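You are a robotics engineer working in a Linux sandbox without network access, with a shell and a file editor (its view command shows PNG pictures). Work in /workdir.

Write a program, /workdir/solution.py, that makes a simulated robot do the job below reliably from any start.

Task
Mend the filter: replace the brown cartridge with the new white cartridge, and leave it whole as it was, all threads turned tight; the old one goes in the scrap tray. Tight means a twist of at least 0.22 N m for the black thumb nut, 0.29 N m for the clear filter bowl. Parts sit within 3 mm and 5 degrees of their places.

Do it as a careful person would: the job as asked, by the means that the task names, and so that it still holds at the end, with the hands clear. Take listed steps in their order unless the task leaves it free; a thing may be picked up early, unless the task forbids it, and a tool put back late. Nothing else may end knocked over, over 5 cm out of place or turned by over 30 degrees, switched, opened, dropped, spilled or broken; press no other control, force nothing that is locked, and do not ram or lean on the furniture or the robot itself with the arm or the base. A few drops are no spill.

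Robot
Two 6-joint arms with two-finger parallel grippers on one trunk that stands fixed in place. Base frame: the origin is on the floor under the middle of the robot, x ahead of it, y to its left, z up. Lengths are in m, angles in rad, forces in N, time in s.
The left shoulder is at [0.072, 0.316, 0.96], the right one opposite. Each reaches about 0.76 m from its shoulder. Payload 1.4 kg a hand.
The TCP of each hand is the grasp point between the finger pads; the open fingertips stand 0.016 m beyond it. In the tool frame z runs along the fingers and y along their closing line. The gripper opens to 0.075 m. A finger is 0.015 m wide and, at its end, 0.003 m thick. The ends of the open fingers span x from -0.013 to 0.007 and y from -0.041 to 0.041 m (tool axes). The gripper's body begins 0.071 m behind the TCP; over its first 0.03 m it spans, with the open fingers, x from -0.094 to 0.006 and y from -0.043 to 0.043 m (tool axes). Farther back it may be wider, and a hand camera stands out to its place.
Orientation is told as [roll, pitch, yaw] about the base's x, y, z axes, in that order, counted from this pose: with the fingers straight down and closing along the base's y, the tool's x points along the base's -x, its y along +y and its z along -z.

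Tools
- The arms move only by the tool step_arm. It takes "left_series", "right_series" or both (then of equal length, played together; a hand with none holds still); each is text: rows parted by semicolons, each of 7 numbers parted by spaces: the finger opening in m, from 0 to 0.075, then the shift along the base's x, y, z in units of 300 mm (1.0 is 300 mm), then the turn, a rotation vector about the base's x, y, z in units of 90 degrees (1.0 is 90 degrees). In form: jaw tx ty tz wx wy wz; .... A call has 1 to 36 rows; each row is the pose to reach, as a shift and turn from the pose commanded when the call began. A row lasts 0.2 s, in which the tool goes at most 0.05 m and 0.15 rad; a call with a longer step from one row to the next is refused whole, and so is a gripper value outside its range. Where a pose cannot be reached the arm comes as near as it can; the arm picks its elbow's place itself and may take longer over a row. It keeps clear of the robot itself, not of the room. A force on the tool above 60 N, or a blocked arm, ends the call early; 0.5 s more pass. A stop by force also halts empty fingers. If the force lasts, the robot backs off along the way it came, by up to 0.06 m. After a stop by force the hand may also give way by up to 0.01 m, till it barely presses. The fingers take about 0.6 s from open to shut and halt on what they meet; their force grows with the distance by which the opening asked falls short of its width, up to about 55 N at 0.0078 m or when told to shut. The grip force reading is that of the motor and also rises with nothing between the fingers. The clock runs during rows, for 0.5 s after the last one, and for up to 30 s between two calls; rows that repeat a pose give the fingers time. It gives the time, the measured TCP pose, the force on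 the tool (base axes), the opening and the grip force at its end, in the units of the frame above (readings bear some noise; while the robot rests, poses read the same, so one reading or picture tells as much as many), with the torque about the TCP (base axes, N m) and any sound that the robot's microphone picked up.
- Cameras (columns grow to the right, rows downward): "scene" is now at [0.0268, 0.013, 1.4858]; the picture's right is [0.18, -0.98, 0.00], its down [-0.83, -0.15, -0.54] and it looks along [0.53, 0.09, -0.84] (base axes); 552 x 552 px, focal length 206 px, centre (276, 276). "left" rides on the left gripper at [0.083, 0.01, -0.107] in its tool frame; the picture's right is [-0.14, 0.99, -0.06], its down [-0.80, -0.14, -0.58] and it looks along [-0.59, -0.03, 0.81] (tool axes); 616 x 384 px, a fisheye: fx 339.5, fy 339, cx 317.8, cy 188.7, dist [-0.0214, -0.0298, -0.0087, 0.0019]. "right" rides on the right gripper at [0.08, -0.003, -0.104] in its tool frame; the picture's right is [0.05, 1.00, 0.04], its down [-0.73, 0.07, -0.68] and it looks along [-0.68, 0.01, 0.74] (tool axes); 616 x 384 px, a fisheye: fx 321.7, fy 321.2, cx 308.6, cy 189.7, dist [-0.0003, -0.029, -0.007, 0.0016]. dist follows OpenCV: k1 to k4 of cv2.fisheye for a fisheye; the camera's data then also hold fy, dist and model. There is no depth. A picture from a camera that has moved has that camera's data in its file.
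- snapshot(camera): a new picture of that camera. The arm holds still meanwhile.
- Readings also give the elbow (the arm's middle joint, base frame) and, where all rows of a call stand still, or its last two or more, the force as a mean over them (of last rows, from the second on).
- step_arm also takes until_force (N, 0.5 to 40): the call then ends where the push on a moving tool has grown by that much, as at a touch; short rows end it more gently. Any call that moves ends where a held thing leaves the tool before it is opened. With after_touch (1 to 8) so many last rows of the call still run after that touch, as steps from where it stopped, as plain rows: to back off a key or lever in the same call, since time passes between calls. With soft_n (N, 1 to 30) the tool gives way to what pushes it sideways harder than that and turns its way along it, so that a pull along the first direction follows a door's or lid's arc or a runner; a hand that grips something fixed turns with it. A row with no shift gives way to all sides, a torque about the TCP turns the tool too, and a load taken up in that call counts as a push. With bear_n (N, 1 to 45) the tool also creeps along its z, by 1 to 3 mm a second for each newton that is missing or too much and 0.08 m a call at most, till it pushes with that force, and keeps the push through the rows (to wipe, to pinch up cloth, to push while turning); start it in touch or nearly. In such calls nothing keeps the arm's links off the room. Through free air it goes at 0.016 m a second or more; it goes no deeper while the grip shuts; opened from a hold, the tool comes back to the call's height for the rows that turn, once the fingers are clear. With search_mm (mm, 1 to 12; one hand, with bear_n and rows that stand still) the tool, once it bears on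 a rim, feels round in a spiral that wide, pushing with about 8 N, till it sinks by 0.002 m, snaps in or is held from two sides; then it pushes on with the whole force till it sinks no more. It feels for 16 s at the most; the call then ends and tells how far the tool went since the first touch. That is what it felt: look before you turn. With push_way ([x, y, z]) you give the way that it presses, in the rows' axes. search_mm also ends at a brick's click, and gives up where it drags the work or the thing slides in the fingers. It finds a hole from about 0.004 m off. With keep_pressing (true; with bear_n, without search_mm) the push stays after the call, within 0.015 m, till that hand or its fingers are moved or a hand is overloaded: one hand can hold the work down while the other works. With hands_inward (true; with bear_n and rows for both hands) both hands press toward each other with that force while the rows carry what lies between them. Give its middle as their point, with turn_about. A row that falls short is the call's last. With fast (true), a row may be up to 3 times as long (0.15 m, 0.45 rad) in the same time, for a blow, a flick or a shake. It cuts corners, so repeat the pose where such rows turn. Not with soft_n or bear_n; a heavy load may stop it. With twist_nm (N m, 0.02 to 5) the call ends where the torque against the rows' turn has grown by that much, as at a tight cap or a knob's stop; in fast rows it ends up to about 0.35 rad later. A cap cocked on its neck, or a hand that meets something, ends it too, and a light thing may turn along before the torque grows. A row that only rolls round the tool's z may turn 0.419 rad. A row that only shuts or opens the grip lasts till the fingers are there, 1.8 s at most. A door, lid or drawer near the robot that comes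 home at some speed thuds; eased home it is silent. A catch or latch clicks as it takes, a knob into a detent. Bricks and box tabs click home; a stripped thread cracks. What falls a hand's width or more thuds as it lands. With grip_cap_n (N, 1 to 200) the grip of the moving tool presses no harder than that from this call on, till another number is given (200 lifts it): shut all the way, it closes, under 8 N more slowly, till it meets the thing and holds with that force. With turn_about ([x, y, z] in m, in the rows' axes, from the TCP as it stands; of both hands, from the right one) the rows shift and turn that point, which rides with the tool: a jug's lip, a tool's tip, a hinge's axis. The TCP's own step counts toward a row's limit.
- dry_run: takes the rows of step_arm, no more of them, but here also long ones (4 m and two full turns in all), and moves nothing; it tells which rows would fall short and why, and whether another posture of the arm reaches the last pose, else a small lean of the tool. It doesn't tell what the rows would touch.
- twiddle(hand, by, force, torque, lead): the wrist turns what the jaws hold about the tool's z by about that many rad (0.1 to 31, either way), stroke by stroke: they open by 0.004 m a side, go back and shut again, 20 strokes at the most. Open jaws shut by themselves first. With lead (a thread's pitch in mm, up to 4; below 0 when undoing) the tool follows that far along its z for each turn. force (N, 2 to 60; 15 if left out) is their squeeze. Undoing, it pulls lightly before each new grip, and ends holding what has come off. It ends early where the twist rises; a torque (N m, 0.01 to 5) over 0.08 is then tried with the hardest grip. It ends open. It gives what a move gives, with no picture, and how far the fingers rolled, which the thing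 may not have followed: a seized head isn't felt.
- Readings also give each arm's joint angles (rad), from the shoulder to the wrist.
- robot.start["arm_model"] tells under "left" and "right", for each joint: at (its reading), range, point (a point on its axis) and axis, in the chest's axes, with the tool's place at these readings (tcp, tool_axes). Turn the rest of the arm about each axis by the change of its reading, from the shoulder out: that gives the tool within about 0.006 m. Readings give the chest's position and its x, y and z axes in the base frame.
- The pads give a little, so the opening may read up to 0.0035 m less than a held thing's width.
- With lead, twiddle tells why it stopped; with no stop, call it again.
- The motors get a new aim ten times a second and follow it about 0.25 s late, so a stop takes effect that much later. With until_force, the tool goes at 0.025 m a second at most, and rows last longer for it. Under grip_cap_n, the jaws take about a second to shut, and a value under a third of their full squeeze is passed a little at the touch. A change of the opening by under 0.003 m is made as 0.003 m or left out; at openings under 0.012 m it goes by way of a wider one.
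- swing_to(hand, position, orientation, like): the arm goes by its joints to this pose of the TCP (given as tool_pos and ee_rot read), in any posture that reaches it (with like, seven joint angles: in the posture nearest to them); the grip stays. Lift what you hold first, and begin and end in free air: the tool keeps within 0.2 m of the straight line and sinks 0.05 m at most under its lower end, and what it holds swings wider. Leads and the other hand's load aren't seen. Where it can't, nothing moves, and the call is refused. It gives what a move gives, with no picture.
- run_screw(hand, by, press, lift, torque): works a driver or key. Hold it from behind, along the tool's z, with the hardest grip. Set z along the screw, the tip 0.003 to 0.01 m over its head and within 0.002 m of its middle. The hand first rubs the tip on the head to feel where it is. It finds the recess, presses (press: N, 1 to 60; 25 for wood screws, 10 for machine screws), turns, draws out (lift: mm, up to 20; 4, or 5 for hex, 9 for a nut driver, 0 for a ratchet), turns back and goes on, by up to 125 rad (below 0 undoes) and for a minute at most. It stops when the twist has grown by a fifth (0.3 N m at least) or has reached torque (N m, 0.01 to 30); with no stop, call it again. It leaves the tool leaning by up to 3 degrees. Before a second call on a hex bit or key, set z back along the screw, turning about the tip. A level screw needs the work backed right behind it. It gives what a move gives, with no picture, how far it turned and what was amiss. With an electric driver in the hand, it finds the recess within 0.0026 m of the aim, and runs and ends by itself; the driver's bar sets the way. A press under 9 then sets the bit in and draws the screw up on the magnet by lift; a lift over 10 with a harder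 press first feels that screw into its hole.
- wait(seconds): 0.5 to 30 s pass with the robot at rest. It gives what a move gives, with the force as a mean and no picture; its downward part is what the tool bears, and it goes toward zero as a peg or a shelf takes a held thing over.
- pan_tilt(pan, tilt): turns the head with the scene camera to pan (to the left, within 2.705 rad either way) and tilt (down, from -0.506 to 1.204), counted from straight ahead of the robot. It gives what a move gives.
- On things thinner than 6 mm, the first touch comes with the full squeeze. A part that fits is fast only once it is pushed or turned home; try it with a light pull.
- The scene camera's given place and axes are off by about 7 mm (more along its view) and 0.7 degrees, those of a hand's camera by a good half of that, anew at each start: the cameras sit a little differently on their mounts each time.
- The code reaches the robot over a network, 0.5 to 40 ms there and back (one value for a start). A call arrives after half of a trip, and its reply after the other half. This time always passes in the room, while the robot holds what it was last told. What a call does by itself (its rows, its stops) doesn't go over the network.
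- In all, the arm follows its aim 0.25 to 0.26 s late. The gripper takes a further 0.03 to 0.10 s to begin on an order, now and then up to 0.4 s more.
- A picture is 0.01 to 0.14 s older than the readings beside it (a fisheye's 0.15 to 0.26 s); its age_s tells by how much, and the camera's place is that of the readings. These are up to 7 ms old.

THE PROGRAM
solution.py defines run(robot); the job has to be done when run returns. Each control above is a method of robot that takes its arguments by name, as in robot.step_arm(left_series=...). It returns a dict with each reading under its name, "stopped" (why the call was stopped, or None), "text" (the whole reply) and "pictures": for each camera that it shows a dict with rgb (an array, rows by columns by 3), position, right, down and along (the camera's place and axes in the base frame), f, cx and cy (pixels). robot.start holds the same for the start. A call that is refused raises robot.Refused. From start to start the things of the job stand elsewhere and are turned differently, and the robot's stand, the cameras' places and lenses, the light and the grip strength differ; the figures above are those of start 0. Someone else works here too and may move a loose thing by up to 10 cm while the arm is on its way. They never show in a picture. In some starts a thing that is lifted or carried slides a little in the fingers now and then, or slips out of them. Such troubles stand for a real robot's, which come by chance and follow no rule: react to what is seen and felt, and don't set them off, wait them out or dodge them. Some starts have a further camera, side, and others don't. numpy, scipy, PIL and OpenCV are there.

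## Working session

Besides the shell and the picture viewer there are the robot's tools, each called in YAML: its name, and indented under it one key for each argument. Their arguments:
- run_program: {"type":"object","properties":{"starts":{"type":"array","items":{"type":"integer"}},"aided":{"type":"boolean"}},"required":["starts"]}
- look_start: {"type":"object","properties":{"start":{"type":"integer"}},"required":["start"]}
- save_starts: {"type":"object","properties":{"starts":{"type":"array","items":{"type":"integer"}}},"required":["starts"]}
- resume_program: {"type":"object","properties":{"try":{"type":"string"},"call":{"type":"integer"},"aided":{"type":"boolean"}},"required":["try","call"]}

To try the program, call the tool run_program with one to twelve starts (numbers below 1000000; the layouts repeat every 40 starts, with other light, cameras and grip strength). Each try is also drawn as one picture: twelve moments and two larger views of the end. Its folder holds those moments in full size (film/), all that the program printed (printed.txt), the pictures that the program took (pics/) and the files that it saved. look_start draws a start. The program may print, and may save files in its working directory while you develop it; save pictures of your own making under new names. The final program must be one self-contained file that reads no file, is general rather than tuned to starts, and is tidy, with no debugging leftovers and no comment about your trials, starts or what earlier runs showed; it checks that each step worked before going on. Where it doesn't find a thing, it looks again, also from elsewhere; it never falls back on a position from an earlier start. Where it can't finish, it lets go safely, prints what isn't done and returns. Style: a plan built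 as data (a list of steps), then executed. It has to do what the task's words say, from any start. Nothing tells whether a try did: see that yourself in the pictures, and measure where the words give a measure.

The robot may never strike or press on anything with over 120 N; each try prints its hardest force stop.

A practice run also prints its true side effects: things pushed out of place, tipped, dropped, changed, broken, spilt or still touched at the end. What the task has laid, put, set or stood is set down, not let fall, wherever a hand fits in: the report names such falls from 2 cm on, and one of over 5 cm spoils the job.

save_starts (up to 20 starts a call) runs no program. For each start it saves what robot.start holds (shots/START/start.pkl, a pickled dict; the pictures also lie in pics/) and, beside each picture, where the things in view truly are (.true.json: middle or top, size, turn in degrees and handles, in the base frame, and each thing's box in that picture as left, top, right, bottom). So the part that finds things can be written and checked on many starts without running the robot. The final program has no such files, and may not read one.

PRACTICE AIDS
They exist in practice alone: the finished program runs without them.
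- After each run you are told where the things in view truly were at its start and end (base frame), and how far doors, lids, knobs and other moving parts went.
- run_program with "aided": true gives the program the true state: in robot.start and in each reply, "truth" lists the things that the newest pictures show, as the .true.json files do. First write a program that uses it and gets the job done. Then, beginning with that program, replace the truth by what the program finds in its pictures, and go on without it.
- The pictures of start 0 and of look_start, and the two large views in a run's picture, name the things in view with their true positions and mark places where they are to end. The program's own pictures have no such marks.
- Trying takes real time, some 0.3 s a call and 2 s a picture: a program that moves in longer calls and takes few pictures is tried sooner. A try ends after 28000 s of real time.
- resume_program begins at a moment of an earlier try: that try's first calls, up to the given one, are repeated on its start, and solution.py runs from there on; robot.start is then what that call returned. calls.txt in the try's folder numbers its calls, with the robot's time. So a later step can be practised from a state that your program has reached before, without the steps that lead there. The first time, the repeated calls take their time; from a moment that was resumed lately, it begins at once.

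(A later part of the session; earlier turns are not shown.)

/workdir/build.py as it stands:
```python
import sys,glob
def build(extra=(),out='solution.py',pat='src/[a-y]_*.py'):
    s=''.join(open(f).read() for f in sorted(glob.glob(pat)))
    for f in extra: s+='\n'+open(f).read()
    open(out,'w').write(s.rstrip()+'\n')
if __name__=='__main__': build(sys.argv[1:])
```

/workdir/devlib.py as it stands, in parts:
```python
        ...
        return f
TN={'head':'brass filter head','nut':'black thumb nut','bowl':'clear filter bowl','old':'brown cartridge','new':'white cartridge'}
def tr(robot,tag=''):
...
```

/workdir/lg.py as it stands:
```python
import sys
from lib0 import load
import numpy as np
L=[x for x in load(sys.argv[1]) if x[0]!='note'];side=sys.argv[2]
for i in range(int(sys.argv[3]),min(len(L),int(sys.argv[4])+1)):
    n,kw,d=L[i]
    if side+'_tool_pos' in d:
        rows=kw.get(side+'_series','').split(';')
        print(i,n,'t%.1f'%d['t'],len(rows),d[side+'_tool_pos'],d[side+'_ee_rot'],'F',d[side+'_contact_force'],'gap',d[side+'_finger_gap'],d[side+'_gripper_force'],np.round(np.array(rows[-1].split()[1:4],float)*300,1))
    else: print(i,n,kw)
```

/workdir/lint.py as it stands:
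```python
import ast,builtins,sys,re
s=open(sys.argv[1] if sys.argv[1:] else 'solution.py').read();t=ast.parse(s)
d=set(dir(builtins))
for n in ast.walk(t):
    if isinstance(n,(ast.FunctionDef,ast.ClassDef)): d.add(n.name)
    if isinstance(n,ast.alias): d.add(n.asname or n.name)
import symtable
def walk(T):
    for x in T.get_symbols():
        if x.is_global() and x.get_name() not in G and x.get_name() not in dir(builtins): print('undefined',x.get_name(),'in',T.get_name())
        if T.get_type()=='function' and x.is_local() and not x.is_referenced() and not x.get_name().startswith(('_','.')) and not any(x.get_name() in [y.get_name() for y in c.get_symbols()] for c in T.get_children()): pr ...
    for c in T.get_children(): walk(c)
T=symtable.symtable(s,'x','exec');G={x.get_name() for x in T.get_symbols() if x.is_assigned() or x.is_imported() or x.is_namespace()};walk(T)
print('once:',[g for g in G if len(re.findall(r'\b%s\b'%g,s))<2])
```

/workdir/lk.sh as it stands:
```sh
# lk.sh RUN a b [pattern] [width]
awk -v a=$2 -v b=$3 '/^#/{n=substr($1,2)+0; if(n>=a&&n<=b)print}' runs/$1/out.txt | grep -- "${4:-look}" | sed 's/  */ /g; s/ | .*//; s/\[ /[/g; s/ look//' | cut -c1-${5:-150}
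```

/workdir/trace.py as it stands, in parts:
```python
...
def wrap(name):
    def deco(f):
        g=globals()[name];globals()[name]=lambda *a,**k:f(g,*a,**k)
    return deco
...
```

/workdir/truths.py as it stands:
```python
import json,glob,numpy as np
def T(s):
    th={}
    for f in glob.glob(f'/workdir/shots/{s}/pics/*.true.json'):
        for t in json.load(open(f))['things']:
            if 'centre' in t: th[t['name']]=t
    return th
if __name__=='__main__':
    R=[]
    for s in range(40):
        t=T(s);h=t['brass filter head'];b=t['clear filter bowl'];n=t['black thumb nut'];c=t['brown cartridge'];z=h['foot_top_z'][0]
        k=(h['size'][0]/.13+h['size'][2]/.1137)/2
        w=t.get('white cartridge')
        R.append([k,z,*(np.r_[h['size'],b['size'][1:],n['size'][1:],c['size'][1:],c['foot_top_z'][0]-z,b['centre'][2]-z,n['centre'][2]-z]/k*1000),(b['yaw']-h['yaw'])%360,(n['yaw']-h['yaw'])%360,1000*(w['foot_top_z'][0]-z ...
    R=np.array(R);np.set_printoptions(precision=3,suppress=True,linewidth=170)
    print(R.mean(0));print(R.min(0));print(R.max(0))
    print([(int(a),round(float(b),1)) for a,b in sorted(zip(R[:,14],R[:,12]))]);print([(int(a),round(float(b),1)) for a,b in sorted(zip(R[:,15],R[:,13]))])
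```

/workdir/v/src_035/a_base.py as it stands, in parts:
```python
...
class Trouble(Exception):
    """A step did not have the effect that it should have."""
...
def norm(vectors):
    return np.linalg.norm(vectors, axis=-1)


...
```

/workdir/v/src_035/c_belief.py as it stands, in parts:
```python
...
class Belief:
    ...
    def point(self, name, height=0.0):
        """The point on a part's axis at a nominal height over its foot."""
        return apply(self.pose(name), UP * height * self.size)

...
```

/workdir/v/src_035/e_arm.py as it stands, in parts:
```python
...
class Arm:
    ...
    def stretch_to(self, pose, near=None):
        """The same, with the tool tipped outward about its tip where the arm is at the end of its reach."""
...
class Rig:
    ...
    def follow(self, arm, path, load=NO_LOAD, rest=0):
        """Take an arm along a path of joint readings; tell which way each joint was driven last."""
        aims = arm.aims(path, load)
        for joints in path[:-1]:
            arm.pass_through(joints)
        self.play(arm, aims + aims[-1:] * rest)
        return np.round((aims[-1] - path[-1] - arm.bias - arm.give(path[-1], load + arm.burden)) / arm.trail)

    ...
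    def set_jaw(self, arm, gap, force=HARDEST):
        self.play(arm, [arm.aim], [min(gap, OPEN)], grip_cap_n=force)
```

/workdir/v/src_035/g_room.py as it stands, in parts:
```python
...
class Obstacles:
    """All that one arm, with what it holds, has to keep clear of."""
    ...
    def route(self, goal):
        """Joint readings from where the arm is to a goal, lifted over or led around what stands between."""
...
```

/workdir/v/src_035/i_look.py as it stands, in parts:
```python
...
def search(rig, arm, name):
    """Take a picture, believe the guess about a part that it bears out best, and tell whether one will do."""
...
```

```bash
cd /workdir && python - <<'E'
from truths import T
plan={1:[('nut',1,.5)],3:[('nut',2,.4),('old',1,.5)],4:[('new',1,.3),('nut',1,.8)],5:[('old',1,.3)],6:[('new',1,.7),('bowl',2,.5)],8:[('nut',1,.1)],14:[('nut',2,.9),('new',1,.5)],23:[('old',1,.8),('nut',1,.6)],31:[('bowl',1,.3)],9:[('new',1,1.0)],10:[('head',1,.5),('nut',2,.1)],11:[('old',1,.1),('bowl',2,.95)]}
import json
P=[(T(k)['brass filter head']['centre'],v) for k,v in plan.items()]
open('drop.py','w').write('DROPS=%r\n'%P+'''
CNT={};MINE=[]
def HOOK(rig,i):
    if i==1:
        c=rig.robot.truth['brass filter head']['centre'];MINE[:]=min(DROPS,key=lambda d:norm(np.subtract(d[0],c)))[1];P('DROPS',MINE)
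@wrap('travel')
def _(g,rig,arm,pose):
    n=arm.part
    if n:
        CNT[n]=CNT.get(n,0)+1
        for name,k,f in MINE:
            if (name,k)==(n,CNT[n]):
                path=Obstacles(rig,arm).route(arm.stretch_to(pose));rig.follow(arm,path[:max(1,int(round(f*len(path))))])
                P('INJECT',n,rig.belief.point(n));rig.set_jaw(arm,arm.gap+.008);rig.set_jaw(arm,0.0)
                raise Trouble('injected: the held thing left the tool')
    g(rig,arm,pose)
''')
print(P[:2])
E
python build.py devlib.py trace.py drop.py; python lint.py | grep -v unused; grep -n "truth" devlib.py | head
```

```text
[([0.449, 0.446, 0.791], [('nut', 1, 0.5)]), ([0.442, 0.244, 0.797], [('nut', 2, 0.4), ('old', 1, 0.5)])]
undefined BLOB in main
once: ['tr']
4:    def __init__(s,r): s.r=r; s.start=r.start; s.Refused=r.Refused; s.f=open('log.pkl','wb'); s.n=0; s.truth={}; s.put('start',{},r.start)
9:        for t in r.get('truth') or []:
10:            if 'centre' in t: s.truth[t['name']]=t
19:    print(tag,'#%d t=%.0f'%(robot.n,robot.t),' | '.join(f"{k} {robot.truth[n]['centre']} y{robot.truth[n]['yaw']:.0f} t{robot.truth[n]['tilt']}" for k,n in TN.items() if n in robot.truth))
```

run_program:
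  starts: [1,3,4,5,6,8,14,23,31,9,10,11]
  aided: true

```text
start 1: the program ran to its end; ended at 1204 s after 552 calls; force stops 0; side effects: scrap tray was pushed out of place; picture: runs/038_start1/film.png
truly, at the start (base frame, m): brass filter head middle [0.449, 0.446, 0.791], turned -134.0 degrees; white cartridge middle [0.578, -0.141, 0.772], turned -168.0 degrees; black thumb nut middle [0.449, 0.446, 0.843], turned -134.0 degrees; clear filter bowl middle [0.449, 0.446, 0.818], turned 126.0 degrees; brown cartridge middle [0.449, 0.446, 0.808], turned -134.0 degrees; scrap tray top [0.524, 0.19, 0.739], turned -71.0 degrees; scrap tray middle [0.524, 0.19, 0.747], turned -71.0 degrees
truly, at the end (base frame, m): brass filter head middle [0.449, 0.446, 0.791], turned -133.0 degrees; white cartridge middle [0.448, 0.447, 0.808], turned 153.0 degrees; black thumb nut middle [0.449, 0.446, 0.843], turned -70.0 degrees; clear filter bowl middle [0.449, 0.446, 0.816], turned 58.0 degrees; brown cartridge middle [0.49, 0.271, 0.768], turned -15.0 degrees; scrap tray top [0.495, 0.266, 0.739], turned -91.0 degrees

start 3: the program ran to its end; ended at 548 s after 236 calls; force stops 0; side effects: filter old was dropped, not set down; picture: runs/038_start3/film.png
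truly, at the start (base frame, m): brass filter head middle [0.442, 0.244, 0.797], turned -109.0 degrees; white cartridge middle [0.444, -0.353, 0.778], turned -122.0 degrees; black thumb nut middle [0.442, 0.244, 0.849], turned -109.0 degrees; clear filter bowl middle [0.442, 0.244, 0.822], turned -109.0 degrees; brown cartridge middle [0.442, 0.244, 0.813], turned -109.0 degrees; scrap tray top [0.513, -0.007, 0.744], turned -38.0 degrees; scrap tray middle [0.513, -0.007, 0.753], turned -38.0 degrees
truly, at the end (base frame, m): brass filter head middle [0.434, 0.198, 0.797], turned -22.0 degrees; white cartridge middle [0.444, -0.353, 0.778], turned -122.0 degrees; black thumb nut middle [0.533, 0.271, 0.748], turned 23.0 degrees; clear filter bowl middle [0.48, 0.402, 0.789], turned 166.0 degrees; brown cartridge middle [0.653, 0.203, 0.76], turned -157.0 degrees; scrap tray top [0.513, -0.007, 0.744], turned -38.0 degrees

start 4: the program ran to its end; ended at 1312 s after 712 calls; force stops 0; side effects: none; picture: runs/038_start4/film.png
truly, at the start (base frame, m): brass filter head middle [0.536, 0.267, 0.791], turned -118.0 degrees; white cartridge middle [0.57, -0.282, 0.773], turned 60.0 degrees; black thumb nut middle [0.536, 0.267, 0.843], turned -160.0 degrees; clear filter bowl middle [0.536, 0.267, 0.817], turned 46.0 degrees; brown cartridge middle [0.536, 0.267, 0.807], turned -118.0 degrees; scrap tray top [0.516, 0.068, 0.74], turned -73.0 degrees; scrap tray middle [0.516, 0.068, 0.749], turned -73.0 degrees; filter parts tray middle [0.577, -0.208, 0.743], turned -71.0 degrees
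truly, at the end (base frame, m): brass filter head middle [0.438, 0.23, 0.791], turned 160.0 degrees; white cartridge middle [0.57, -0.282, 0.773], turned 60.0 degrees; black thumb nut middle [0.534, 0.294, 0.749], turned -57.0 degrees; clear filter bowl middle [0.453, 0.449, 0.784], turned 85.0 degrees; brown cartridge middle [0.437, 0.231, 0.807], turned 167.0 degrees; scrap tray top [0.516, 0.068, 0.74], turned -73.0 degrees

start 5: the program ran to its end; ended at 1050 s after 496 calls; force stops 0; side effects: none; picture: runs/038_start5/film.png
truly, at the start (base frame, m): brass filter head middle [0.483, 0.111, 0.803], turned -86.0 degrees; white cartridge middle [0.277, -0.363, 0.783], turned 13.0 degrees; black thumb nut middle [0.483, 0.111, 0.86], turned -113.0 degrees; clear filter bowl middle [0.483, 0.111, 0.831], turned 150.0 degrees; brown cartridge middle [0.483, 0.111, 0.82], turned -86.0 degrees; scrap tray top [0.439, -0.124, 0.749], turned 127.0 degrees; scrap tray middle [0.439, -0.124, 0.757], turned 127.0 degrees; hall door middle [0.293, 0.747, 1.009], turned to 0.0 degrees (shut 0.0, open 100.0); filter parts tray middle [0.309, -0.375, 0.751], turned -131.0 degrees; filter leaflet middle [0.713, -0.202, 0.88], turned -129.0 degrees
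truly, at the end (base frame, m): brass filter head middle [0.483, 0.109, 0.803], turned -86.0 degrees; white cartridge middle [0.483, 0.11, 0.82], turned 62.0 degrees; black thumb nut middle [0.483, 0.109, 0.858], turned -93.0 degrees; clear filter bowl middle [0.483, 0.109, 0.83], turned -93.0 degrees; brown cartridge middle [0.438, -0.123, 0.779], turned -19.0 degrees; scrap tray top [0.439, -0.124, 0.749], turned 127.0 degrees; short yellow arm middle [0.353, -0.683, 1.472], turned -129.0 degrees
truly, parts that move: hall door turns from 0 (shut) to 100 (open) degrees: 0 at the start, 0 to 0 on the way, 0 at the end

start 6: the program ran to its end; ended at 987 s after 426 calls; force stops 0; side effects: none; picture: runs/038_start6/film.png
truly, at the start (base frame, m): brass filter head middle [0.489, 0.25, 0.787], turned -116.0 degrees; white cartridge middle [0.557, -0.319, 0.768], turned 86.0 degrees; black thumb nut middle [0.489, 0.25, 0.841], turned -116.0 degrees; clear filter bowl middle [0.489, 0.25, 0.813], turned -116.0 degrees; brown cartridge middle [0.489, 0.25, 0.804], turned -116.0 degrees; scrap tray top [0.561, 0.066, 0.734], turned -99.0 degrees; scrap tray middle [0.561, 0.066, 0.743], turned -99.0 degrees; filter parts tray middle [0.615, -0.205, 0.737], turned -77.0 degrees
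truly, at the end (base frame, m): brass filter head middle [0.489, 0.252, 0.787], turned -115.0 degrees; white cartridge middle [0.488, 0.251, 0.804], turned -126.0 degrees; black thumb nut middle [0.489, 0.252, 0.841], turned -63.0 degrees; clear filter bowl middle [0.489, 0.252, 0.813], turned 94.0 degrees; brown cartridge middle [0.563, 0.057, 0.763], turned 151.0 degrees; scrap tray top [0.561, 0.066, 0.734], turned -99.0 degrees

start 8: the program ran to its end; ended at 954 s after 409 calls; force stops 0; side effects: none; picture: runs/038_start8/film.png
truly, at the start (base frame, m): brass filter head middle [0.419, 0.324, 0.797], turned -134.0 degrees; white cartridge middle [0.483, -0.195, 0.778], turned -128.0 degrees; black thumb nut middle [0.419, 0.324, 0.851], turned -13.0 degrees; clear filter bowl middle [0.419, 0.324, 0.824], turned -11.0 degrees; brown cartridge middle [0.419, 0.324, 0.814], turned -134.0 degrees; scrap tray top [0.459, 0.086, 0.744], turned -78.0 degrees; scrap tray middle [0.459, 0.086, 0.752], turned -78.0 degrees; hall door middle [-0.149, 0.676, 1.005], turned to 0.0 degrees (shut 0.0, open 100.0); filter parts tray middle [0.567, -0.149, 0.747], turned -85.0 degrees
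truly, at the end (base frame, m): brass filter head middle [0.421, 0.324, 0.797], turned -133.0 degrees; white cartridge middle [0.42, 0.324, 0.814], turned 8.0 degrees; black thumb nut middle [0.421, 0.324, 0.85], turned -103.0 degrees; clear filter bowl middle [0.421, 0.324, 0.823], turned 8.0 degrees; brown cartridge middle [0.46, 0.083, 0.773], turned 139.0 degrees; scrap tray top [0.459, 0.086, 0.744], turned -78.0 degrees
truly, parts that move: hall door turns from 0 (shut) to 100 (open) degrees: 0 at the start, 0 to 0 on the way, 0 at the end

start 14: the program ran to its end; ended at 835 s after 344 calls; force stops 0; side effects: none; picture: runs/038_start14/film.png
truly, at the start (base frame, m): brass filter head middle [0.515, 0.188, 0.79], turned -96.0 degrees; white cartridge middle [0.531, -0.343, 0.772], turned -25.0 degrees; black thumb nut middle [0.515, 0.188, 0.841], turned -96.0 degrees; clear filter bowl middle [0.515, 0.188, 0.817], turned 171.0 degrees; brown cartridge middle [0.515, 0.188, 0.806], turned -96.0 degrees; scrap tray top [0.524, 0.008, 0.739], turned -92.0 degrees; hall door middle [-0.113, 0.63, 1.0], turned to 0.0 degrees (shut 0.0, open 100.0); scrap tray middle [0.524, 0.008, 0.748], turned -92.0 degrees
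truly, at the end (base frame, m): 
truly, parts that move: hall door turns from 0 (shut) to 100 (open) degrees: 0 at the start, 0 to 0 on the way, 0 at the end

start 23: the program ran to its end; ended at 950 s after 407 calls; force stops 0; side effects: filter old was dropped, not set down; picture: runs/038_start23/film.png
truly, at the start (base frame, m): brass filter head middle [0.396, 0.27, 0.803], turned -88.0 degrees; white cartridge middle [0.357, -0.354, 0.784], turned -68.0 degrees; black thumb nut middle [0.396, 0.27, 0.857], turned -125.0 degrees; clear filter bowl middle [0.396, 0.27, 0.829], turned -43.0 degrees; brown cartridge middle [0.396, 0.27, 0.82], turned -88.0 degrees; scrap tray top [0.366, -0.041, 0.751], turned 64.0 degrees; scrap tray middle [0.366, -0.041, 0.76], turned 64.0 degrees; filter parts tray middle [0.459, -0.312, 0.753], turned -80.0 degrees; filter leaflet middle [0.663, 0.11, 0.871], turned -124.0 degrees
truly, at the end (base frame, m): brass filter head middle [0.399, 0.267, 0.803], turned -88.0 degrees; white cartridge middle [0.399, 0.266, 0.82], turned -118.0 degrees; black thumb nut middle [0.399, 0.267, 0.856], turned 19.0 degrees; clear filter bowl middle [0.399, 0.267, 0.829], turned 25.0 degrees; brown cartridge middle [0.343, -0.019, 0.78], turned -94.0 degrees; scrap tray top [0.366, -0.041, 0.751], turned 64.0 degrees; grey spacer middle [0.623, -0.404, 1.457], turned -104.0 degrees; short yellow arm middle [0.589, -0.54, 1.473], turned -104.0 degrees; right sock tree tray middle [0.692, -0.511, 1.442], turned -104.0 degrees

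start 31: the program ran to its end; ended at 1344 s after 609 calls; force stops 0; side effects: none; picture: runs/038_start31/film.png
truly, at the start (base frame, m): brass filter head middle [0.192, 0.509, 0.796], turned -95.0 degrees; white cartridge middle [0.504, -0.072, 0.778], turned 80.0 degrees; black thumb nut middle [0.192, 0.509, 0.848], turned 168.0 degrees; clear filter bowl middle [0.192, 0.509, 0.821], turned 28.0 degrees; brown cartridge middle [0.192, 0.509, 0.812], turned -95.0 degrees; scrap tray top [0.29, 0.254, 0.745], turned 72.0 degrees; scrap tray middle [0.29, 0.254, 0.754], turned 72.0 degrees; filter leaflet middle [0.561, 0.412, 0.879], turned -78.0 degrees; filter parts tray middle [0.528, -0.02, 0.749], turned -75.0 degrees
truly, at the end (base frame, m): brass filter head middle [0.293, 0.005, 0.796], turned -67.0 degrees; white cartridge middle [0.505, -0.074, 0.778], turned 81.0 degrees; black thumb nut middle [0.293, 0.005, 0.848], turned -168.0 degrees; clear filter bowl middle [0.317, 0.123, 0.768], turned 54.0 degrees; brown cartridge middle [0.293, 0.005, 0.812], turned -69.0 degrees; scrap tray top [0.288, 0.257, 0.745], turned 71.0 degrees; grey spacer middle [0.604, 0.547, 1.449], turned -81.0 degrees; white tree stand middle [0.714, 0.409, 1.514], turned -81.0 degrees

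start 9: the program ran to its end; ended at 1144 s after 499 calls; force stops 0; side effects: none; picture: runs/038_start9/film.png
truly, at the start (base frame, m): brass filter head middle [0.519, 0.259, 0.791], turned -62.0 degrees; white cartridge middle [0.401, -0.342, 0.772], turned 128.0 degrees; black thumb nut middle [0.519, 0.259, 0.845], turned -62.0 degrees; clear filter bowl middle [0.519, 0.259, 0.818], turned 34.0 degrees; brown cartridge middle [0.519, 0.259, 0.808], turned -62.0 degrees; scrap tray top [0.423, 0.044, 0.737], turned -121.0 degrees; scrap tray middle [0.423, 0.044, 0.746], turned -121.0 degrees; filter parts tray middle [0.504, -0.24, 0.74], turned -81.0 degrees
truly, at the end (base frame, m): brass filter head middle [0.52, 0.258, 0.791], turned -62.0 degrees; white cartridge middle [0.52, 0.258, 0.808], turned -130.0 degrees; black thumb nut middle [0.52, 0.258, 0.845], turned -60.0 degrees; clear filter bowl middle [0.52, 0.258, 0.817], turned -11.0 degrees; brown cartridge middle [0.422, 0.044, 0.767], turned -48.0 degrees; scrap tray top [0.423, 0.044, 0.737], turned -121.0 degrees

start 10: the program ran to its end; ended at 858 s after 411 calls; force stops 0; side effects: none; picture: runs/038_start10/film.png
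truly, at the start (base frame, m): brass filter head middle [0.432, 0.209, 0.8], turned -61.0 degrees; white cartridge middle [0.561, -0.319, 0.782], turned 19.0 degrees; black thumb nut middle [0.432, 0.209, 0.852], turned -36.0 degrees; clear filter bowl middle [0.432, 0.209, 0.825], turned 57.0 degrees; brown cartridge middle [0.432, 0.209, 0.816], turned -61.0 degrees; scrap tray top [0.457, 0.006, 0.75], turned -118.0 degrees; scrap tray middle [0.457, 0.006, 0.759], turned -118.0 degrees; filter parts tray middle [0.58, -0.28, 0.752], turned -96.0 degrees
truly, at the end (base frame, m): brass filter head middle [0.459, 0.197, 0.8], turned -30.0 degrees; white cartridge middle [0.458, 0.197, 0.816], turned 75.0 degrees; black thumb nut middle [0.551, 0.269, 0.758], turned 85.0 degrees; clear filter bowl middle [0.514, 0.414, 0.793], turned 120.0 degrees; brown cartridge middle [0.45, 0.0, 0.777], turned 0.0 degrees; scrap tray top [0.457, 0.006, 0.75], turned -118.0 degrees

start 11: the program ran to its end; ended at 1951 s after 825 calls; force stops 0; side effects: none; picture: runs/038_start11/film.png
truly, at the start (base frame, m): brass filter head middle [0.355, 0.267, 0.792], turned -144.0 degrees; white cartridge middle [0.392, -0.268, 0.774], turned -1.0 degrees; black thumb nut middle [0.355, 0.267, 0.845], turned 179.0 degrees; clear filter bowl middle [0.355, 0.267, 0.817], turned -144.0 degrees; brown cartridge middle [0.355, 0.267, 0.808], turned -144.0 degrees; scrap tray top [0.386, 0.037, 0.741], turned -99.0 degrees; scrap tray middle [0.386, 0.037, 0.75], turned -99.0 degrees; filter parts tray middle [0.495, -0.245, 0.744], turned -114.0 degrees; filter leaflet middle [0.664, 0.153, 0.875], turned -96.0 degrees
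truly, at the end (base frame, m): brass filter head middle [0.433, 0.207, 0.792], turned 155.0 degrees; white cartridge middle [0.434, 0.207, 0.808], turned 43.0 degrees; black thumb nut middle [0.433, 0.207, 0.844], turned -157.0 degrees; clear filter bowl middle [0.438, 0.481, 0.764], turned 90.0 degrees; brown cartridge middle [0.384, 0.034, 0.769], turned -158.0 degrees; scrap tray top [0.386, 0.037, 0.741], turned -99.0 degrees; short yellow arm middle [0.641, -0.499, 1.462], turned -100.0 degrees
```

```bash
cd /workdir; cat > ev.sh <<'E'
# ev.sh RUN a b: events in short
awk -v a=$2 -v b=$3 '/^#/{n=substr($1,2)+0; if(n>=a&&n<=b)print}' runs/$1/out.txt | grep -- "${4:-TROUBLE\|INJECT\|search\|GAVE\|turn_up\|TEXT}" | sed 's/  */ /g; s/ | .*//; s/\[ /[/g; s/ t[0-9]* / /; s/ [0-9]* first [^ ]* top \([^ ]*\) [^ ]* [^ ]* [^ ]*/ \1/; s/TROUBLE Trouble\(.*\) ||.*/\1/; s/<<lambda>//; s/ table / /' | cut -c1-${5:-170}
E
chmod +x ev.sh; ./ev.sh 038_start1 120 330 | head -50
```

```text
#167 INJECT nut [0.471 0.2125 0.8239]
#169 ('injected: the held thing left the tool') <lambda><bring_over<shift_part<take_off
#175 search l nut True 0.78/35 [0.474 0.217 0.004 0. 0. -0. ] || nut [0.488, 0.203, 0.746] y63 t0
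#177 search l nut True 0.86/49 [0.473 0.216 0.003 0. 0. -0. ] || nut [0.488, 0.203, 0.746] y63 t0
#194 ('something lies where the thumb nut is to stand') set_down<shift_part<take_off
#214 ('something lies where the thumb nut is to stand') set_down<shift_part<take_off
#268 search r new True 0.63/142 [0.579 -0.126 0.002 0. 0. 0. ] || new [0.578, -0.141, 0.772] y-168 t0
#270 search r new True 0.77/178 [0.574 -0.127 0.005 0. 0. 0. ] || new [0.578, -0.141, 0.772] y-168 t0
```

```bash
cd /workdir; ./ev.sh 038_start1 177 232 "look\|choose\|lower\|TROUBLE" 160 | head -36; python lg.py runs/038_start1 left 178 194 | grep -v snapshot | cut -c1-130; cat tr.py
```

```text
#177 choose_parking nut -> [0.428 0.34 0.7372]
#177 choose_grip nut -> [-0.2002 0. ]
#179 look l nut 0.83/58 [-0.7 1.5 1.8] || nut [0.488, 0.203, 0.746] y63 t0
#181 look l nut 0.66/74 [-0.5 0.7 1.3] || nut [0.488, 0.203, 0.746] y63 t0
#184 look l nut 0.85/42 [-0.6 -0.5 0.4] hand [5.2 0.4 -18.9 -1.1 0.5] head [34.8 174.9 20.7 -0.2 1.5] || nut [0.489, 0.202, 0.765] y63 t0
#184 choose_yaw nut -> -0.492
#186 look l nut 0.79/42 [-0.2 -0.0 0.1] hand [5.3 0.3 -19.0 -0.9 1.6] head [-4.3 288.8 19.8 -21.4 -23.8] || nut [0.452, 0.312, 0.764] y45 t3
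#193 lower nut -> 0.0125
#194 look l nut 0.80/41 [-0.5 -0.1 0.6] hand [5.8 0.3 -19.6 -0.0 9.2] head [-5.5 292.9 12.0 -12.9 -14.1] || nut [0.452, 0.313, 0.763] y45 t3
#194 ('something lies where the thumb nut is to stand') set_down<shift_part<take_off
#202 look l nut 0.80/42 [0.4 0.1 -0.5] hand [5.4 0.4 -19.1 1.1 10.5] head [-12.5 295.7 25.7 -5.5 1.6] || nut [0.444, 0.322, 0.77] y46 t2
#202 choose_parking nut -> [0.404 0.292 0.7368]
#204 look l nut 0.86/42 [-0.1 0.0 0.1] hand [5.5 0.4 -19.2 0.8 9.4] head [-12.8 297.6 44.0 -2.5 5.3] || nut [0.445, 0.323, 0.788] y46 t1
#204 choose_yaw nut -> -1.5235
#206 look l nut 0.77/42 [-0.1 -0.0 0.0] hand [5.5 0.3 -19.2 1.6 8.3] head [-37.2 255.8 20.9 20.3 -4.5] || nut [0.417, 0.284, 0.766] y-13 t1
#213 lower nut -> 0.0134
#214 look l nut 0.74/42 [-0.2 -0.0 -0.2] hand [5.9 0.3 -19.0 -1.0 -14.7] head [-38.2 257.1 13.6 22.0 5.8] || nut [0.418, 0.284, 0.766] y-13 t0
#214 ('something lies where the thumb nut is to stand') set_down<shift_part<take_off
#221 look l nut 0.75/43 [0.2 -0.0 -0.3] hand [5.7 0.2 -18.8 -2.0 -14.3] head [-39.5 259.1 29.8 27.4 12.3] || nut [0.416, 0.286, 0.774] y-13 t1
#221 choose_parking nut -> [0.404 0.412 0.7368]
#223 look l nut 0.77/43 [-0.0 -0.0 0.0] hand [5.7 0.2 -18.8 -4.1 -13.5] head [-40.4 259.1 45.7 28.1 18.2] || nut [0.415, 0.286, 0.79] y-13 t1
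#223 choose_yaw nut -> 0.9146
#226 look l nut 0.80/43 [0.1 0.0 -0.0] hand [5.6 0.2 -18.8 -4.1 -14.8] head [-40.5 367.3 9.8 -10.0 20.4] || nut [0.421, 0.392, 0.755] y126 t1
#230 lower nut -> -0.0048
178 step_arm t475.1 13 [0.4819, 0.1988, 0.8125] [-0.021, -0.07, -0.181] F [-11.6, 0.9, 1.2] gap 0.075 0.0 [ 68.9  15.6 -26.3]
180 step_arm t477.3 7 [0.4854, 0.1982, 0.7587] [-0.019, -0.082, -0.183] F [-2.5, 0.0, 1.9] gap 0.044 0.1 [ -2.3   1.6 -59.7]
182 step_arm t478.9 1 [0.4844, 0.1982, 0.7574] [-0.019, -0.077, -0.183] F [-6.2, 1.0, 3.0] gap 0.025 32.8 [0. 0. 0.]
183 step_arm t480.5 5 [0.4849, 0.1981, 0.7788] [-0.021, -0.082, -0.181] F [-0.9, -0.7, -3.3] gap 0.025 32.8 [13.3 -3.2 47.1]
185 step_arm t483.5 11 [0.4477, 0.3198, 0.7772] [0.021, -0.114, -0.485] F [6.6, -2.0, -2.0] gap 0.025 32.7 [-48.3 135.5 -10.9]
187 step_arm t485.2 5 [0.4473, 0.321, 0.7736] [0.021, -0.112, -0.483] F [1.2, -2.9, 8.4] gap 0.025 33.1 [-12.6   1.3 -29.6]
188 step_arm t486.6 4 [0.4472, 0.3212, 0.7734] [0.021, -0.112, -0.483] F [-2.0, -4.6, 8.8] gap 0.025 32.6 [-1.7  1.9 -2.1]
189 step_arm t487.9 4 [0.4473, 0.3217, 0.7731] [0.021, -0.112, -0.482] F [1.4, -4.1, 10.2] gap 0.025 32.5 [-1.8  1.9 -2.1]
190 step_arm t489.3 4 [0.4472, 0.3219, 0.7728] [0.022, -0.11, -0.481] F [-0.7, -3.9, 12.0] gap 0.025 33.1 [-1.8  1.7 -2.1]
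191 step_arm t490.6 4 [0.4474, 0.3221, 0.7726] [0.023, -0.112, -0.482] F [4.1, -4.6, 14.5] gap 0.025 32.4 [-1.9  1.3 -2. ]
192 step_arm t492.0 4 [0.4472, 0.3225, 0.7723] [0.022, -0.11, -0.482] F [2.7, -5.4, 13.3] gap 0.025 32.2 [-1.9  1.1 -1.8]
193 step_arm t493.7 6 [0.4473, 0.3226, 0.7709] [0.023, -0.11, -0.48] F [0.3, -4.7, 20.3] gap 0.025 32.8 [ -2.7   0.9 -14.1]
# tr.py RUN name : when a thing moved
import sys
from lib0 import load
last=None
for i,(n,kw,d) in enumerate([x for x in load(sys.argv[1]) if x[0]!='note']):
    if len(sys.argv)>3 and not int(sys.argv[3])<=i<=int(sys.argv[4]): continue
    for t in d.get('truth') or []:
        if sys.argv[2] in t['name']:
            v=(t['centre'],t.get('tilt'))
            if last is None or max(abs(a-b) for a,b in zip(v[0],last[0]))>.003 or abs(v[1]-last[1])>3: print(i,n,v,'last seen',seen if last else '');last=v
            seen=i
```

```bash
cd /workdir && ./ev.sh 038_start3 150 240 | head -30; echo; ./ev.sh 038_start4 150 720 | awk 'NR<=34'
```

```text
#199 INJECT old [0.5073 0.0807 0.8438]
#201 ('injected: the held thing left the tool') <lambda><bring_over<scrap_cartridge
#209 search l old True 0.81/108 [0.644 0.214 0.021 1.454 0.597 -0. ] || old [0.653, 0.203, 0.76] y-157 t90
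#211 search l old True 0.80/167 [0.646 0.214 0.02 1.456 0.603 -0. ] || old [0.653, 0.203, 0.76] y-157 t90
#211 ('there is no room for standing the brown cartridge up') easiest<turn_up<recover<scrap_cartridge
#217 ('there is no room for standing the brown cartridge up') easiest<turn_up<recover<scrap_cartridge
#223 ('there is no room for standing the brown cartridge up') easiest<turn_up<recover<scrap_cartridge
#229 ('there is no room for standing the brown cartridge up') easiest<turn_up<recover<scrap_cartridge
#235 ('there is no room for standing the brown cartridge up') easiest<turn_up<recover<scrap_cartridge
#235 GAVE UP

#152 TEXT None ["left hand out of reach, approached as far as the arm can: row 1 (row 1: the arm can't take that pose from this posture; short by 0.0 m and 0.052 rad)"]
#155 TEXT None ["left hand out of reach, approached as far as the arm can: row 1 (row 1: the arm can't take that pose from this posture; short by 0.0 m and 0.052 rad)"]
#165 INJECT nut [0.5126 0.3124 0.787 ]
#167 ('injected: the held thing left the tool') <lambda><bring_over<shift_part<take_off
#173 search l nut True 0.84/32 [0.529 0.321 0.014 0.701 1.39 -0. ] || nut [0.537, 0.317, 0.749] y-110 t90
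#175 search l nut True 0.81/47 [0.53 0.319 0.014 0.627 1.44 0. ] || nut [0.537, 0.317, 0.749] y-110 t90
#188 turn_up nut -> None
#190 search l nut True 0.87/33 [0.517 0.318 0.013 -0.053 1.564 -0. ] || nut [0.522, 0.318, 0.749] y-84 t90
#192 search l nut True 0.88/50 [0.516 0.317 0.013 -0.107 1.555 -0. ] || nut [0.522, 0.318, 0.749] y-84 t90
#204 turn_up nut -> None
#206 search l nut True 0.90/33 [0.517 0.316 0.013 -0.031 1.562 -0. ] || nut [0.522, 0.316, 0.749] y-87 t90
#208 search l nut True 0.89/43 [0.516 0.315 0.013 -0.052 1.561 -0. ] || nut [0.522, 0.316, 0.749] y-87 t90
#220 turn_up nut -> None
#222 search l nut True 0.89/33 [0.518 0.317 0.013 -0.043 1.556 -0. ] || nut [0.523, 0.317, 0.749] y-88 t90
#224 search l nut True 0.90/43 [0.517 0.316 0.013 -0.055 1.553 -0. ] || nut [0.523, 0.317, 0.749] y-88 t90
#236 turn_up nut -> None
#238 search l nut True 0.88/32 [0.517 0.328 0.013 -0.026 1.559 -0. ] || nut [0.522, 0.327, 0.749] y-88 t90
#240 search l nut True 0.89/43 [0.517 0.327 0.014 -0.037 1.553 -0. ] || nut [0.522, 0.327, 0.749] y-88 t90
#251 turn_up nut -> None
#253 search l nut True 0.91/34 [0.518 0.308 0.013 -0.049 1.561 -0. ] || nut [0.524, 0.307, 0.749] y-88 t90
#255 search l nut True 0.89/44 [0.518 0.307 0.013 -0.045 1.553 -0. ] || nut [0.524, 0.307, 0.749] y-88 t90
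#267 turn_up nut -> None
#267 ('the thumb nut does not stay upright') recover<take_off
#273 search l nut True 0.89/33 [0.516 0.317 0.013 -0.021 1.554 -0. ] || nut [0.521, 0.317, 0.749] y-88 t90
#275 search l nut True 0.89/47 [0.518 0.317 0.014 -0.042 1.555 -0. ] || nut [0.521, 0.317, 0.749] y-88 t90
#289 turn_up nut -> None
#291 search l nut True 0.90/34 [0.528 0.293 0.013 -0.001 1.558 -0. ] || nut [0.534, 0.292, 0.749] y-91 t90
#293 search l nut True 0.86/46 [0.529 0.293 0.013 0.011 1.554 -0. ] || nut [0.534, 0.292, 0.749] y-91 t90
#305 turn_up nut -> None
#307 search l nut True 0.90/33 [0.529 0.293 0.013 -0.009 1.562 -0. ] || nut [0.535, 0.293, 0.749] y-91 t90
#309 search l nut True 0.85/46 [0.53 0.294 0.014 0.007 1.55 -0. ] || nut [0.535, 0.293, 0.749] y-91 t90
#326 turn_up nut -> None
#328 search l nut True 0.89/33 [0.528 0.293 0.013 0.004 1.565 -0. ] || nut [0.534, 0.293, 0.749] y-91 t90
#330 search l nut True 0.86/46 [0.529 0.294 0.013 0.005 1.548 -0. ] || nut [0.534, 0.293, 0.749] y-91 t90
```

```bash
cd /workdir && python lg.py runs/038_start4 left 193 204 | grep -v snapshot | cut -c1-110; ./ev.sh 038_start4 192 204 "look\|choose\|lower" 130; echo; ./ev.sh 038_start14 150 350 "" 150 | awk '{k=$2$3$4$5; if(k!=p)print; p=k}' | head -24; echo; ./ev.sh 038_start10 1 420 "" 150 | awk '{k=$2$3$4$5; if(k!=p)print; p=k}' | head -24
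```

```text
193 step_arm t436.4 13 [0.4947, 0.3149, 0.8066] [0.056, -0.384, 0.014] F [1.4, -0.8, 3.0] gap 0.0745 0.0 [  9.
195 step_arm t438.5 7 [0.5183, 0.3164, 0.7596] [0.059, -0.384, 0.002] F [-8.1, -1.0, 2.2] gap 0.0437 0.2 [ 32.
196 step_arm t439.8 4 [0.517, 0.3189, 0.7592] [0.058, -0.387, 0.016] F [5.0, -0.6, -3.3] gap 0.0437 0.0 [-3.1 
198 step_arm t441.3 1 [0.5171, 0.3188, 0.7595] [0.056, -0.387, 0.018] F [6.8, -0.5, 0.6] gap 0.0246 30.2 [0. 0
199 step_arm t442.8 5 [0.5183, 0.3185, 0.7785] [0.057, -0.391, 0.016] F [-1.3, -1.3, -3.4] gap 0.0246 29.7 [ 5
200 step_arm t444.2 4 [0.5176, 0.3147, 0.7874] [0.054, -0.387, -0.03] F [2.1, 0.7, -2.9] gap 0.0246 29.5 [-0.9
201 step_arm t446.3 8 [0.5172, 0.3159, 0.7581] [0.054, -0.387, -0.028] F [1.3, -0.2, 5.6] gap 0.0246 29.7 [-14
202 step_arm t447.0 1 [0.5174, 0.3162, 0.7586] [0.056, -0.389, -0.028] F [-1.5, -0.6, 0.2] gap 0.0246 29.5 [ 8
203 step_arm t448.0 1 [0.5175, 0.3157, 0.7587] [0.056, -0.389, -0.028] F [-0.6, -0.3, -0.6] gap 0.0435 0.0 [0.
204 step_arm t449.9 7 [0.4992, 0.316, 0.8079] [0.056, -0.391, -0.026] F [6.5, 0.1, -1.5] gap 0.0435 0.1 [-24.5
#194 look l nut 0.83/70 [-0.6 1.2 1.4] || nut [0.522, 0.318, 0.749] y-84 t90
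#197 look l nut 0.86/90 [0.5 -0.1 1.1] || nut [0.522, 0.318, 0.749] y-84 t90
#198 choose_parking nut -> [0.524 0.316 0.7373]
#199 choose_yaw nut -> 0.0335
#201 lower nut -> -0.0014

#168 search r new True 0.69/120 [0.543 -0.34 0.008 0. 0. -0. ] || new [0.531, -0.343, 0.772] y-25 t0
#179 INJECT new [0.5033 -0.1218 0.7991]
#181 ('injected: the held thing left the tool') <lambda><bring_over<shift_part<fitting_arm<fit_cartridge
#187 search r new True 0.68/124 [0.505 -0.115 0.002 0. 0. 0. ] || new [0.482, -0.122, 0.777] y2 t0
#257 INJECT nut [0.4005 0.2122 0.8967]
#258 TEXT None ['heard: thud']
#259 ('injected: the held thing left the tool') <lambda><start_thread<screw_on
#265 search l nut False 0.52/19 [0.4 0.212 0. 0. 0. -2.747] || nut [0.356, 0.156, 0.742] y-133 t180
#279 ('the thumb nut is not to be found') find<recover<screw_on
#285 search l nut False 0.49/16 [0.4 0.212 0. 0. 0. -2.747] || nut [0.356, 0.156, 0.742] y-133 t180
#295 ('the left arm finds no free way') route<travel<face<find<recover<screw_on
#301 search l nut False 0.50/27 [0.4 0.212 0. 0. 0. -2.747] || nut [0.356, 0.156, 0.742] y-133 t180
#315 ('the thumb nut is not to be found') find<recover<screw_on
#321 search l nut False 0.57/13 [0.4 0.212 0. 0. 0. -2.747] || nut [0.356, 0.156, 0.742] y-133 t180
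#331 search l nut True 0.60/38 [0.417 0.601 0.014 -0.004 -1.565 -0. ] || nut [0.356, 0.156, 0.742] y-133 t180
#333 ('there is no room for standing the thumb nut up') easiest<turn_up<recover<screw_on
#337 GAVE UP

#7 search l head True 0.92/152 [0.43 0.207 0. 0. -0. -1.061] || head [0.432, 0.209, 0.8] y-61 t0
#25 INJECT head [0.4263 0.2031 0.7713]
#27 ('injected: the held thing left the tool') <lambda><bring_over<shift_part<move_filter<bring_filter
#173 search r new True 0.82/119 [0.558 -0.313 0.008 0. 0. -0. ] || new [0.561, -0.319, 0.782] y19 t0
#240 INJECT nut [0.4908 0.3037 0.7785]
#242 ('injected: the held thing left the tool') <lambda><start_thread<screw_on
#248 search l nut True 0.77/36 [0.461 0.28 -0. 0. 0. -0. ] || nut [0.479, 0.269, 0.753] y95 t180
#259 TEXT None ['left hand out of reach, approached as far as the arm can: row 27 (row 27: the arm would meet the other arm; short by 0.014 m and 0.0 
#260 TEXT None ['the left upper arm leant on something, up to 7 N']
#261 TEXT None ['left hand out of reach, approached as far as the arm can: row 1 (row 1: the arm would meet the other arm; short by 0.005 m and 0.0 ra
#262 TEXT None ['the left upper arm leant on something, up to 5 N']
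#262 ('the left arm has fallen short') send<send<play<follow<travel<bring_over<lay_down<<lambda><turn_up<<lambda><recover<screw_on
#267 TEXT None ['left hand out of reach, approached as far as the arm can: row 3 (row 3: the arm would meet the other arm; short by 0.025 m and 0.017 
#270 ('the left arm has fallen short') send<send<play<follow<travel<bring_over<lay_down<<lambda><recover<screw_on
#280 TEXT None ['left hand out of reach, approached as far as the arm can: row 3 (row 3: the arm would meet the other arm; short by 0.022 m and 0.017 
#281 TEXT None ['the left upper arm leant on something, up to 6 N']
#282 TEXT None ['left hand out of reach, approached as far as the arm can: row 1 (row 1: the arm would meet the other arm; short by 0.018 m and 0.017 
#283 ('the left arm has fallen short') send<send<play<follow<travel<bring_over<lay_down<<lambda><recover<screw_on
#289 TEXT None ['left hand out of reach, approached as far as the arm can: row 1 (row 1: the arm would meet the other arm; short by 0.006 m and 0.017 
#292 TEXT None ['the left upper arm leant on something, up to 6 N']
#292 ('the left arm has fallen short') send<send<play<follow<glide<reach<lift<lay_down<recover<screw_on
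#293 TEXT None ['the right forearm leant on something, up to 6 N']
#305 search l nut True 0.69/30 [0.527 0.273 0.012 -1.59 0.092 -0. ] || nut [0.543, 0.269, 0.759] y174 t90
#319 turn_up nut -> None
```

```bash
cd /workdir && ./ev.sh 038_start31 50 620 "" 150 | awk '{k=$2$3$4$5; if(k!=p)print; p=k}' | grep -v "turn_up bowl\|TEXT" | head -16; echo; ./ev.sh 038_start11 150 830 "" 150 | awk '{k=$2$3$4$5; if(k!=p)print; p=k}' | grep -v "turn_up\|TEXT" | head -20
```

```text
#88 INJECT bowl [0.3236 0.0402 0.8508]
#90 ('injected: the held thing left the tool') <lambda><bring_over<shift_part<take_off
#96 search l bowl True 0.78/106 [0.31 0.115 0.025 -0.717 1.438 -0. ] || bowl [0.358, 0.142, 0.768] y117 t90
#113 search l bowl True 0.86/112 [0.385 0.161 0.024 0.627 1.453 0. ] || bowl [0.432, 0.15, 0.768] y68 t90
#142 search l bowl True 0.84/111 [0.381 0.191 0.024 0.919 1.284 0. ] || bowl [0.421, 0.169, 0.768] y55 t90
#162 search l bowl True 0.82/111 [0.395 0.2 0.024 0.876 1.315 0. ] || bowl [0.437, 0.179, 0.768] y57 t90
#178 search l bowl True 0.85/111 [0.389 0.198 0.025 0.895 1.303 0. ] || bowl [0.43, 0.177, 0.768] y57 t90
#194 search l bowl True 0.85/110 [0.391 0.196 0.025 0.868 1.323 0. ] || bowl [0.432, 0.176, 0.768] y58 t90
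#208 ('the bowl does not stay upright') recover<take_off
#214 search l bowl True 0.78/107 [0.396 0.199 0.025 0.906 1.297 0. ] || bowl [0.435, 0.179, 0.768] y56 t90
#230 search l bowl True 0.78/106 [0.256 0.128 0.026 0.6 1.471 0. ] || bowl [0.302, 0.114, 0.768] y69 t90
#245 search l bowl True 0.77/108 [0.256 0.126 0.026 0.652 1.449 0. ] || bowl [0.301, 0.111, 0.768] y67 t90
#261 search l bowl True 0.78/107 [0.256 0.131 0.026 0.658 1.447 0. ] || bowl [0.301, 0.115, 0.768] y66 t90
#276 search l bowl True 0.78/107 [0.257 0.128 0.026 0.66 1.446 0. ] || bowl [0.302, 0.113, 0.768] y67 t90
#293 search l bowl True 0.78/109 [0.258 0.134 0.026 0.654 1.444 0. ] || bowl [0.303, 0.118, 0.768] y67 t90
#306 ('the bowl does not stay upright') recover<take_off

#155 INJECT old [0.4373 0.1785 0.8575]
#157 ('injected: the held thing left the tool') <lambda><bring_over<scrap_cartridge
#165 search l old True 0.51/132 [0.407 0.113 0. 0. 0. 0. ] || old [0.403, 0.123, 0.765] y163 t180
#188 search r new True 0.73/135 [0.379 -0.28 0.009 0. 0. 0. ] || new [0.392, -0.268, 0.774] y-1 t0
#331 INJECT bowl [0.3986 0.2457 0.8642]
#333 ('injected: the held thing left the tool') <lambda><start_thread<screw_on
#339 search l bowl True 0.75/99 [0.442 0.285 0.027 -1.026 1.2 -0. ] || bowl [0.468, 0.333, 0.764] y134 t90
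#355 search l bowl True 0.81/123 [0.408 0.404 0.027 -0.468 1.508 0. ] || bowl [0.436, 0.431, 0.764] y110 t90
#370 search l bowl True 0.79/122 [0.43 0.426 0.026 -0.02 1.585 0. ] || bowl [0.461, 0.441, 0.764] y93 t90
#385 search l bowl True 0.82/122 [0.394 0.429 0.027 -0.143 1.582 0. ] || bowl [0.425, 0.447, 0.764] y97 t90
#400 search l bowl True 0.81/122 [0.404 0.436 0.026 -0.081 1.585 0. ] || bowl [0.436, 0.453, 0.764] y95 t90
#415 search l bowl True 0.86/123 [0.396 0.418 0.028 -0.142 1.577 0. ] || bowl [0.427, 0.436, 0.764] y97 t90
#428 ('the bowl does not stay upright') recover<screw_on
#434 search l bowl True 0.76/118 [0.408 0.433 0.028 -0.077 1.579 0. ] || bowl [0.438, 0.448, 0.764] y95 t90
#450 search l bowl True 0.84/125 [0.362 0.449 0.028 0.24 1.56 0. ] || bowl [0.391, 0.454, 0.764] y83 t90
#465 search l bowl True 0.88/131 [0.36 0.436 0.028 0.169 1.575 0. ] || bowl [0.39, 0.441, 0.764] y85 t90
#480 search l bowl True 0.87/127 [0.36 0.451 0.028 0.196 1.573 0. ] || bowl [0.391, 0.456, 0.764] y83 t90
#495 search l bowl True 0.83/127 [0.372 0.455 0.028 0.196 1.571 0. ] || bowl [0.402, 0.46, 0.764] y82 t90
#510 search l bowl True 0.87/125 [0.36 0.456 0.027 0.198 1.572 0. ] || bowl [0.391, 0.461, 0.764] y83 t90
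#524 ('the bowl does not stay upright') recover<screw_on
```

```bash
cd /workdir && python mont.py /tmp/m.png 2 0.45 runs/038_start14/fit0265.jpg runs/038_start14/fit0269.jpg runs/038_start14/fit0333.jpg runs/038_start3/fit0211.jpg; python - <<'E'
import glob,re,collections
C=collections.Counter();N=collections.Counter()
for f in sorted(glob.glob('/workdir/runs/02[7-9]_*/out.txt')+glob.glob('/workdir/runs/03[0-5]_*/out.txt')):
    for l in open(f):
        m=re.search(r'look \w (\w+) .*?\[\s*(\S+)\s+(\S+)\s+(\S+?)\].* hand',l)
        if m:
            d=max(abs(float(x)) for x in m.groups()[1:]);N[m[1]]+=1
            if d>3.5: print(f[14:-8],l.split()[0],m[1],m.groups()[1:])
print(N)
E
```

```text
027_start0 #91 bowl ('2.0', '1.1', '7.3')
027_start21 #36 head ('-4.0', '-0.3', '-2.3')
027_start37 #112 bowl ('1.8', '0.1', '4.4')
027_start37 #160 nut ('1.0', '-0.3', '4.7')
027_start5 #105 bowl ('-1.4', '-0.6', '4.1')
027_start5 #260 nut ('-0.8', '-4.1', '0.5')
028_start0 #199 new ('0.4', '0.2', '13.5')
028_start0 #205 new ('-0.3', '-0.0', '4.1')
028_start0 #319 bowl ('0.0', '-0.1', '7.2')
028_start0 #369 bowl ('-6.0', '-0.4', '-1.3')
028_start2 #25 head ('8.0', '0.7', '23.2')
028_start2 #35 head ('-4.4', '0.4', '8.3')
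028_start37 #109 bowl ('1.4', '0.1', '4.1')
028_start4 #27 head ('10.6', '-0.7', '18.9')
028_start4 #43 head ('-5.1', '0.0', '8.5')
028_start7 #100 bowl ('2.3', '-0.2', '5.4')
030_start0 #216 new ('-0.9', '-0.5', '14.7')
030_start0 #388 bowl ('0.4', '0.1', '24.0')
030_start0 #389 bowl ('6.2', '-13.6', '-17.1')
030_start0 #444 head ('9.6', '1.4', '33.1')
030_start37 #160 bowl ('3.7', '0.4', '7.5')
030_start37 #197 nut ('1.0', '-0.0', '5.4')
030_start37 #199 nut ('1.9', '-0.1', '-3.9')
031_start11 #188 new ('-0.1', '-0.4', '18.9')
031_start11 #333 bowl ('-0.5', '0.1', '6.2')
031_start11 #347 bowl ('1.9', '1.5', '23.9')
031_start12 #350 bowl ('0.6', '0.2', '24.0')
031_start7 #97 bowl ('2.5', '0.1', '3.7')
031_start9 #339 bowl ('1.2', '0.0', '23.9')
034_start16 #446 bowl ('-0.3', '-0.1', '36.1')
034_start16 #449 bowl ('2.1', '-0.1', '19.2')
034_start16 #453 bowl ('-0.8', '1.3', '24.2')
034_start16 #454 bowl ('10.0', '-1.7', '-2.2')
034_start17 #307 bowl ('-0.0', '-0.1', '6.7')
034_start18 #201 new ('0.3', '0.3', '13.1')
034_start18 #324 bowl ('1.0', '0.1', '36.0')
034_start19 #130 nut ('1.2', '-0.1', '4.4')
034_start19 #333 bowl ('-0.0', '0.3', '36.0')
034_start19 #334 bowl ('2.9', '-5.7', '-6.6')
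034_start20 #329 bowl ('-0.4', '0.3', '21.7')
034_start22 #120 nut ('1.5', '-0.4', '4.7')
034_start37 #231 nut ('1.0', '-0.2', '4.9')
034_start37 #442 bowl ('-0.2', '0.6', '7.4')
035_start24 #183 new ('0.1', '0.1', '10.9')
035_start24 #328 bowl ('0.1', '0.1', '36.0')
035_start24 #329 bowl ('3.8', '-0.4', '0.6')
035_start25 #313 bowl ('0.1', '-0.1', '12.3')
035_start28 #188 new ('1.0', '-0.1', '5.3')
035_start28 #343 bowl ('0.3', '0.4', '36.0')
035_start30 #84 bowl ('-0.4', '-0.0', '5.6')
035_start30 #303 bowl ('0.5', '0.4', '36.0')
035_start32 #329 bowl ('-1.7', '1.5', '24.0')
035_start32 #330 bowl ('2.0', '-5.6', '-9.2')
035_start33 #334 bowl ('1.9', '0.8', '24.0')
035_start33 #335 bowl ('6.5', '-12.0', '-17.8')
035_start34 #87 bowl ('0.1', '0.1', '16.1')
035_start35 #354 bowl ('1.4', '1.5', '24.0')
035_start35 #355 bowl ('3.7', '-0.0', '1.5')
035_start36 #420 head ('10.2', '2.6', '37.6')
Counter({'bowl': 458, 'nut': 453, 'new': 253, 'head': 183, 'old': 80})
```

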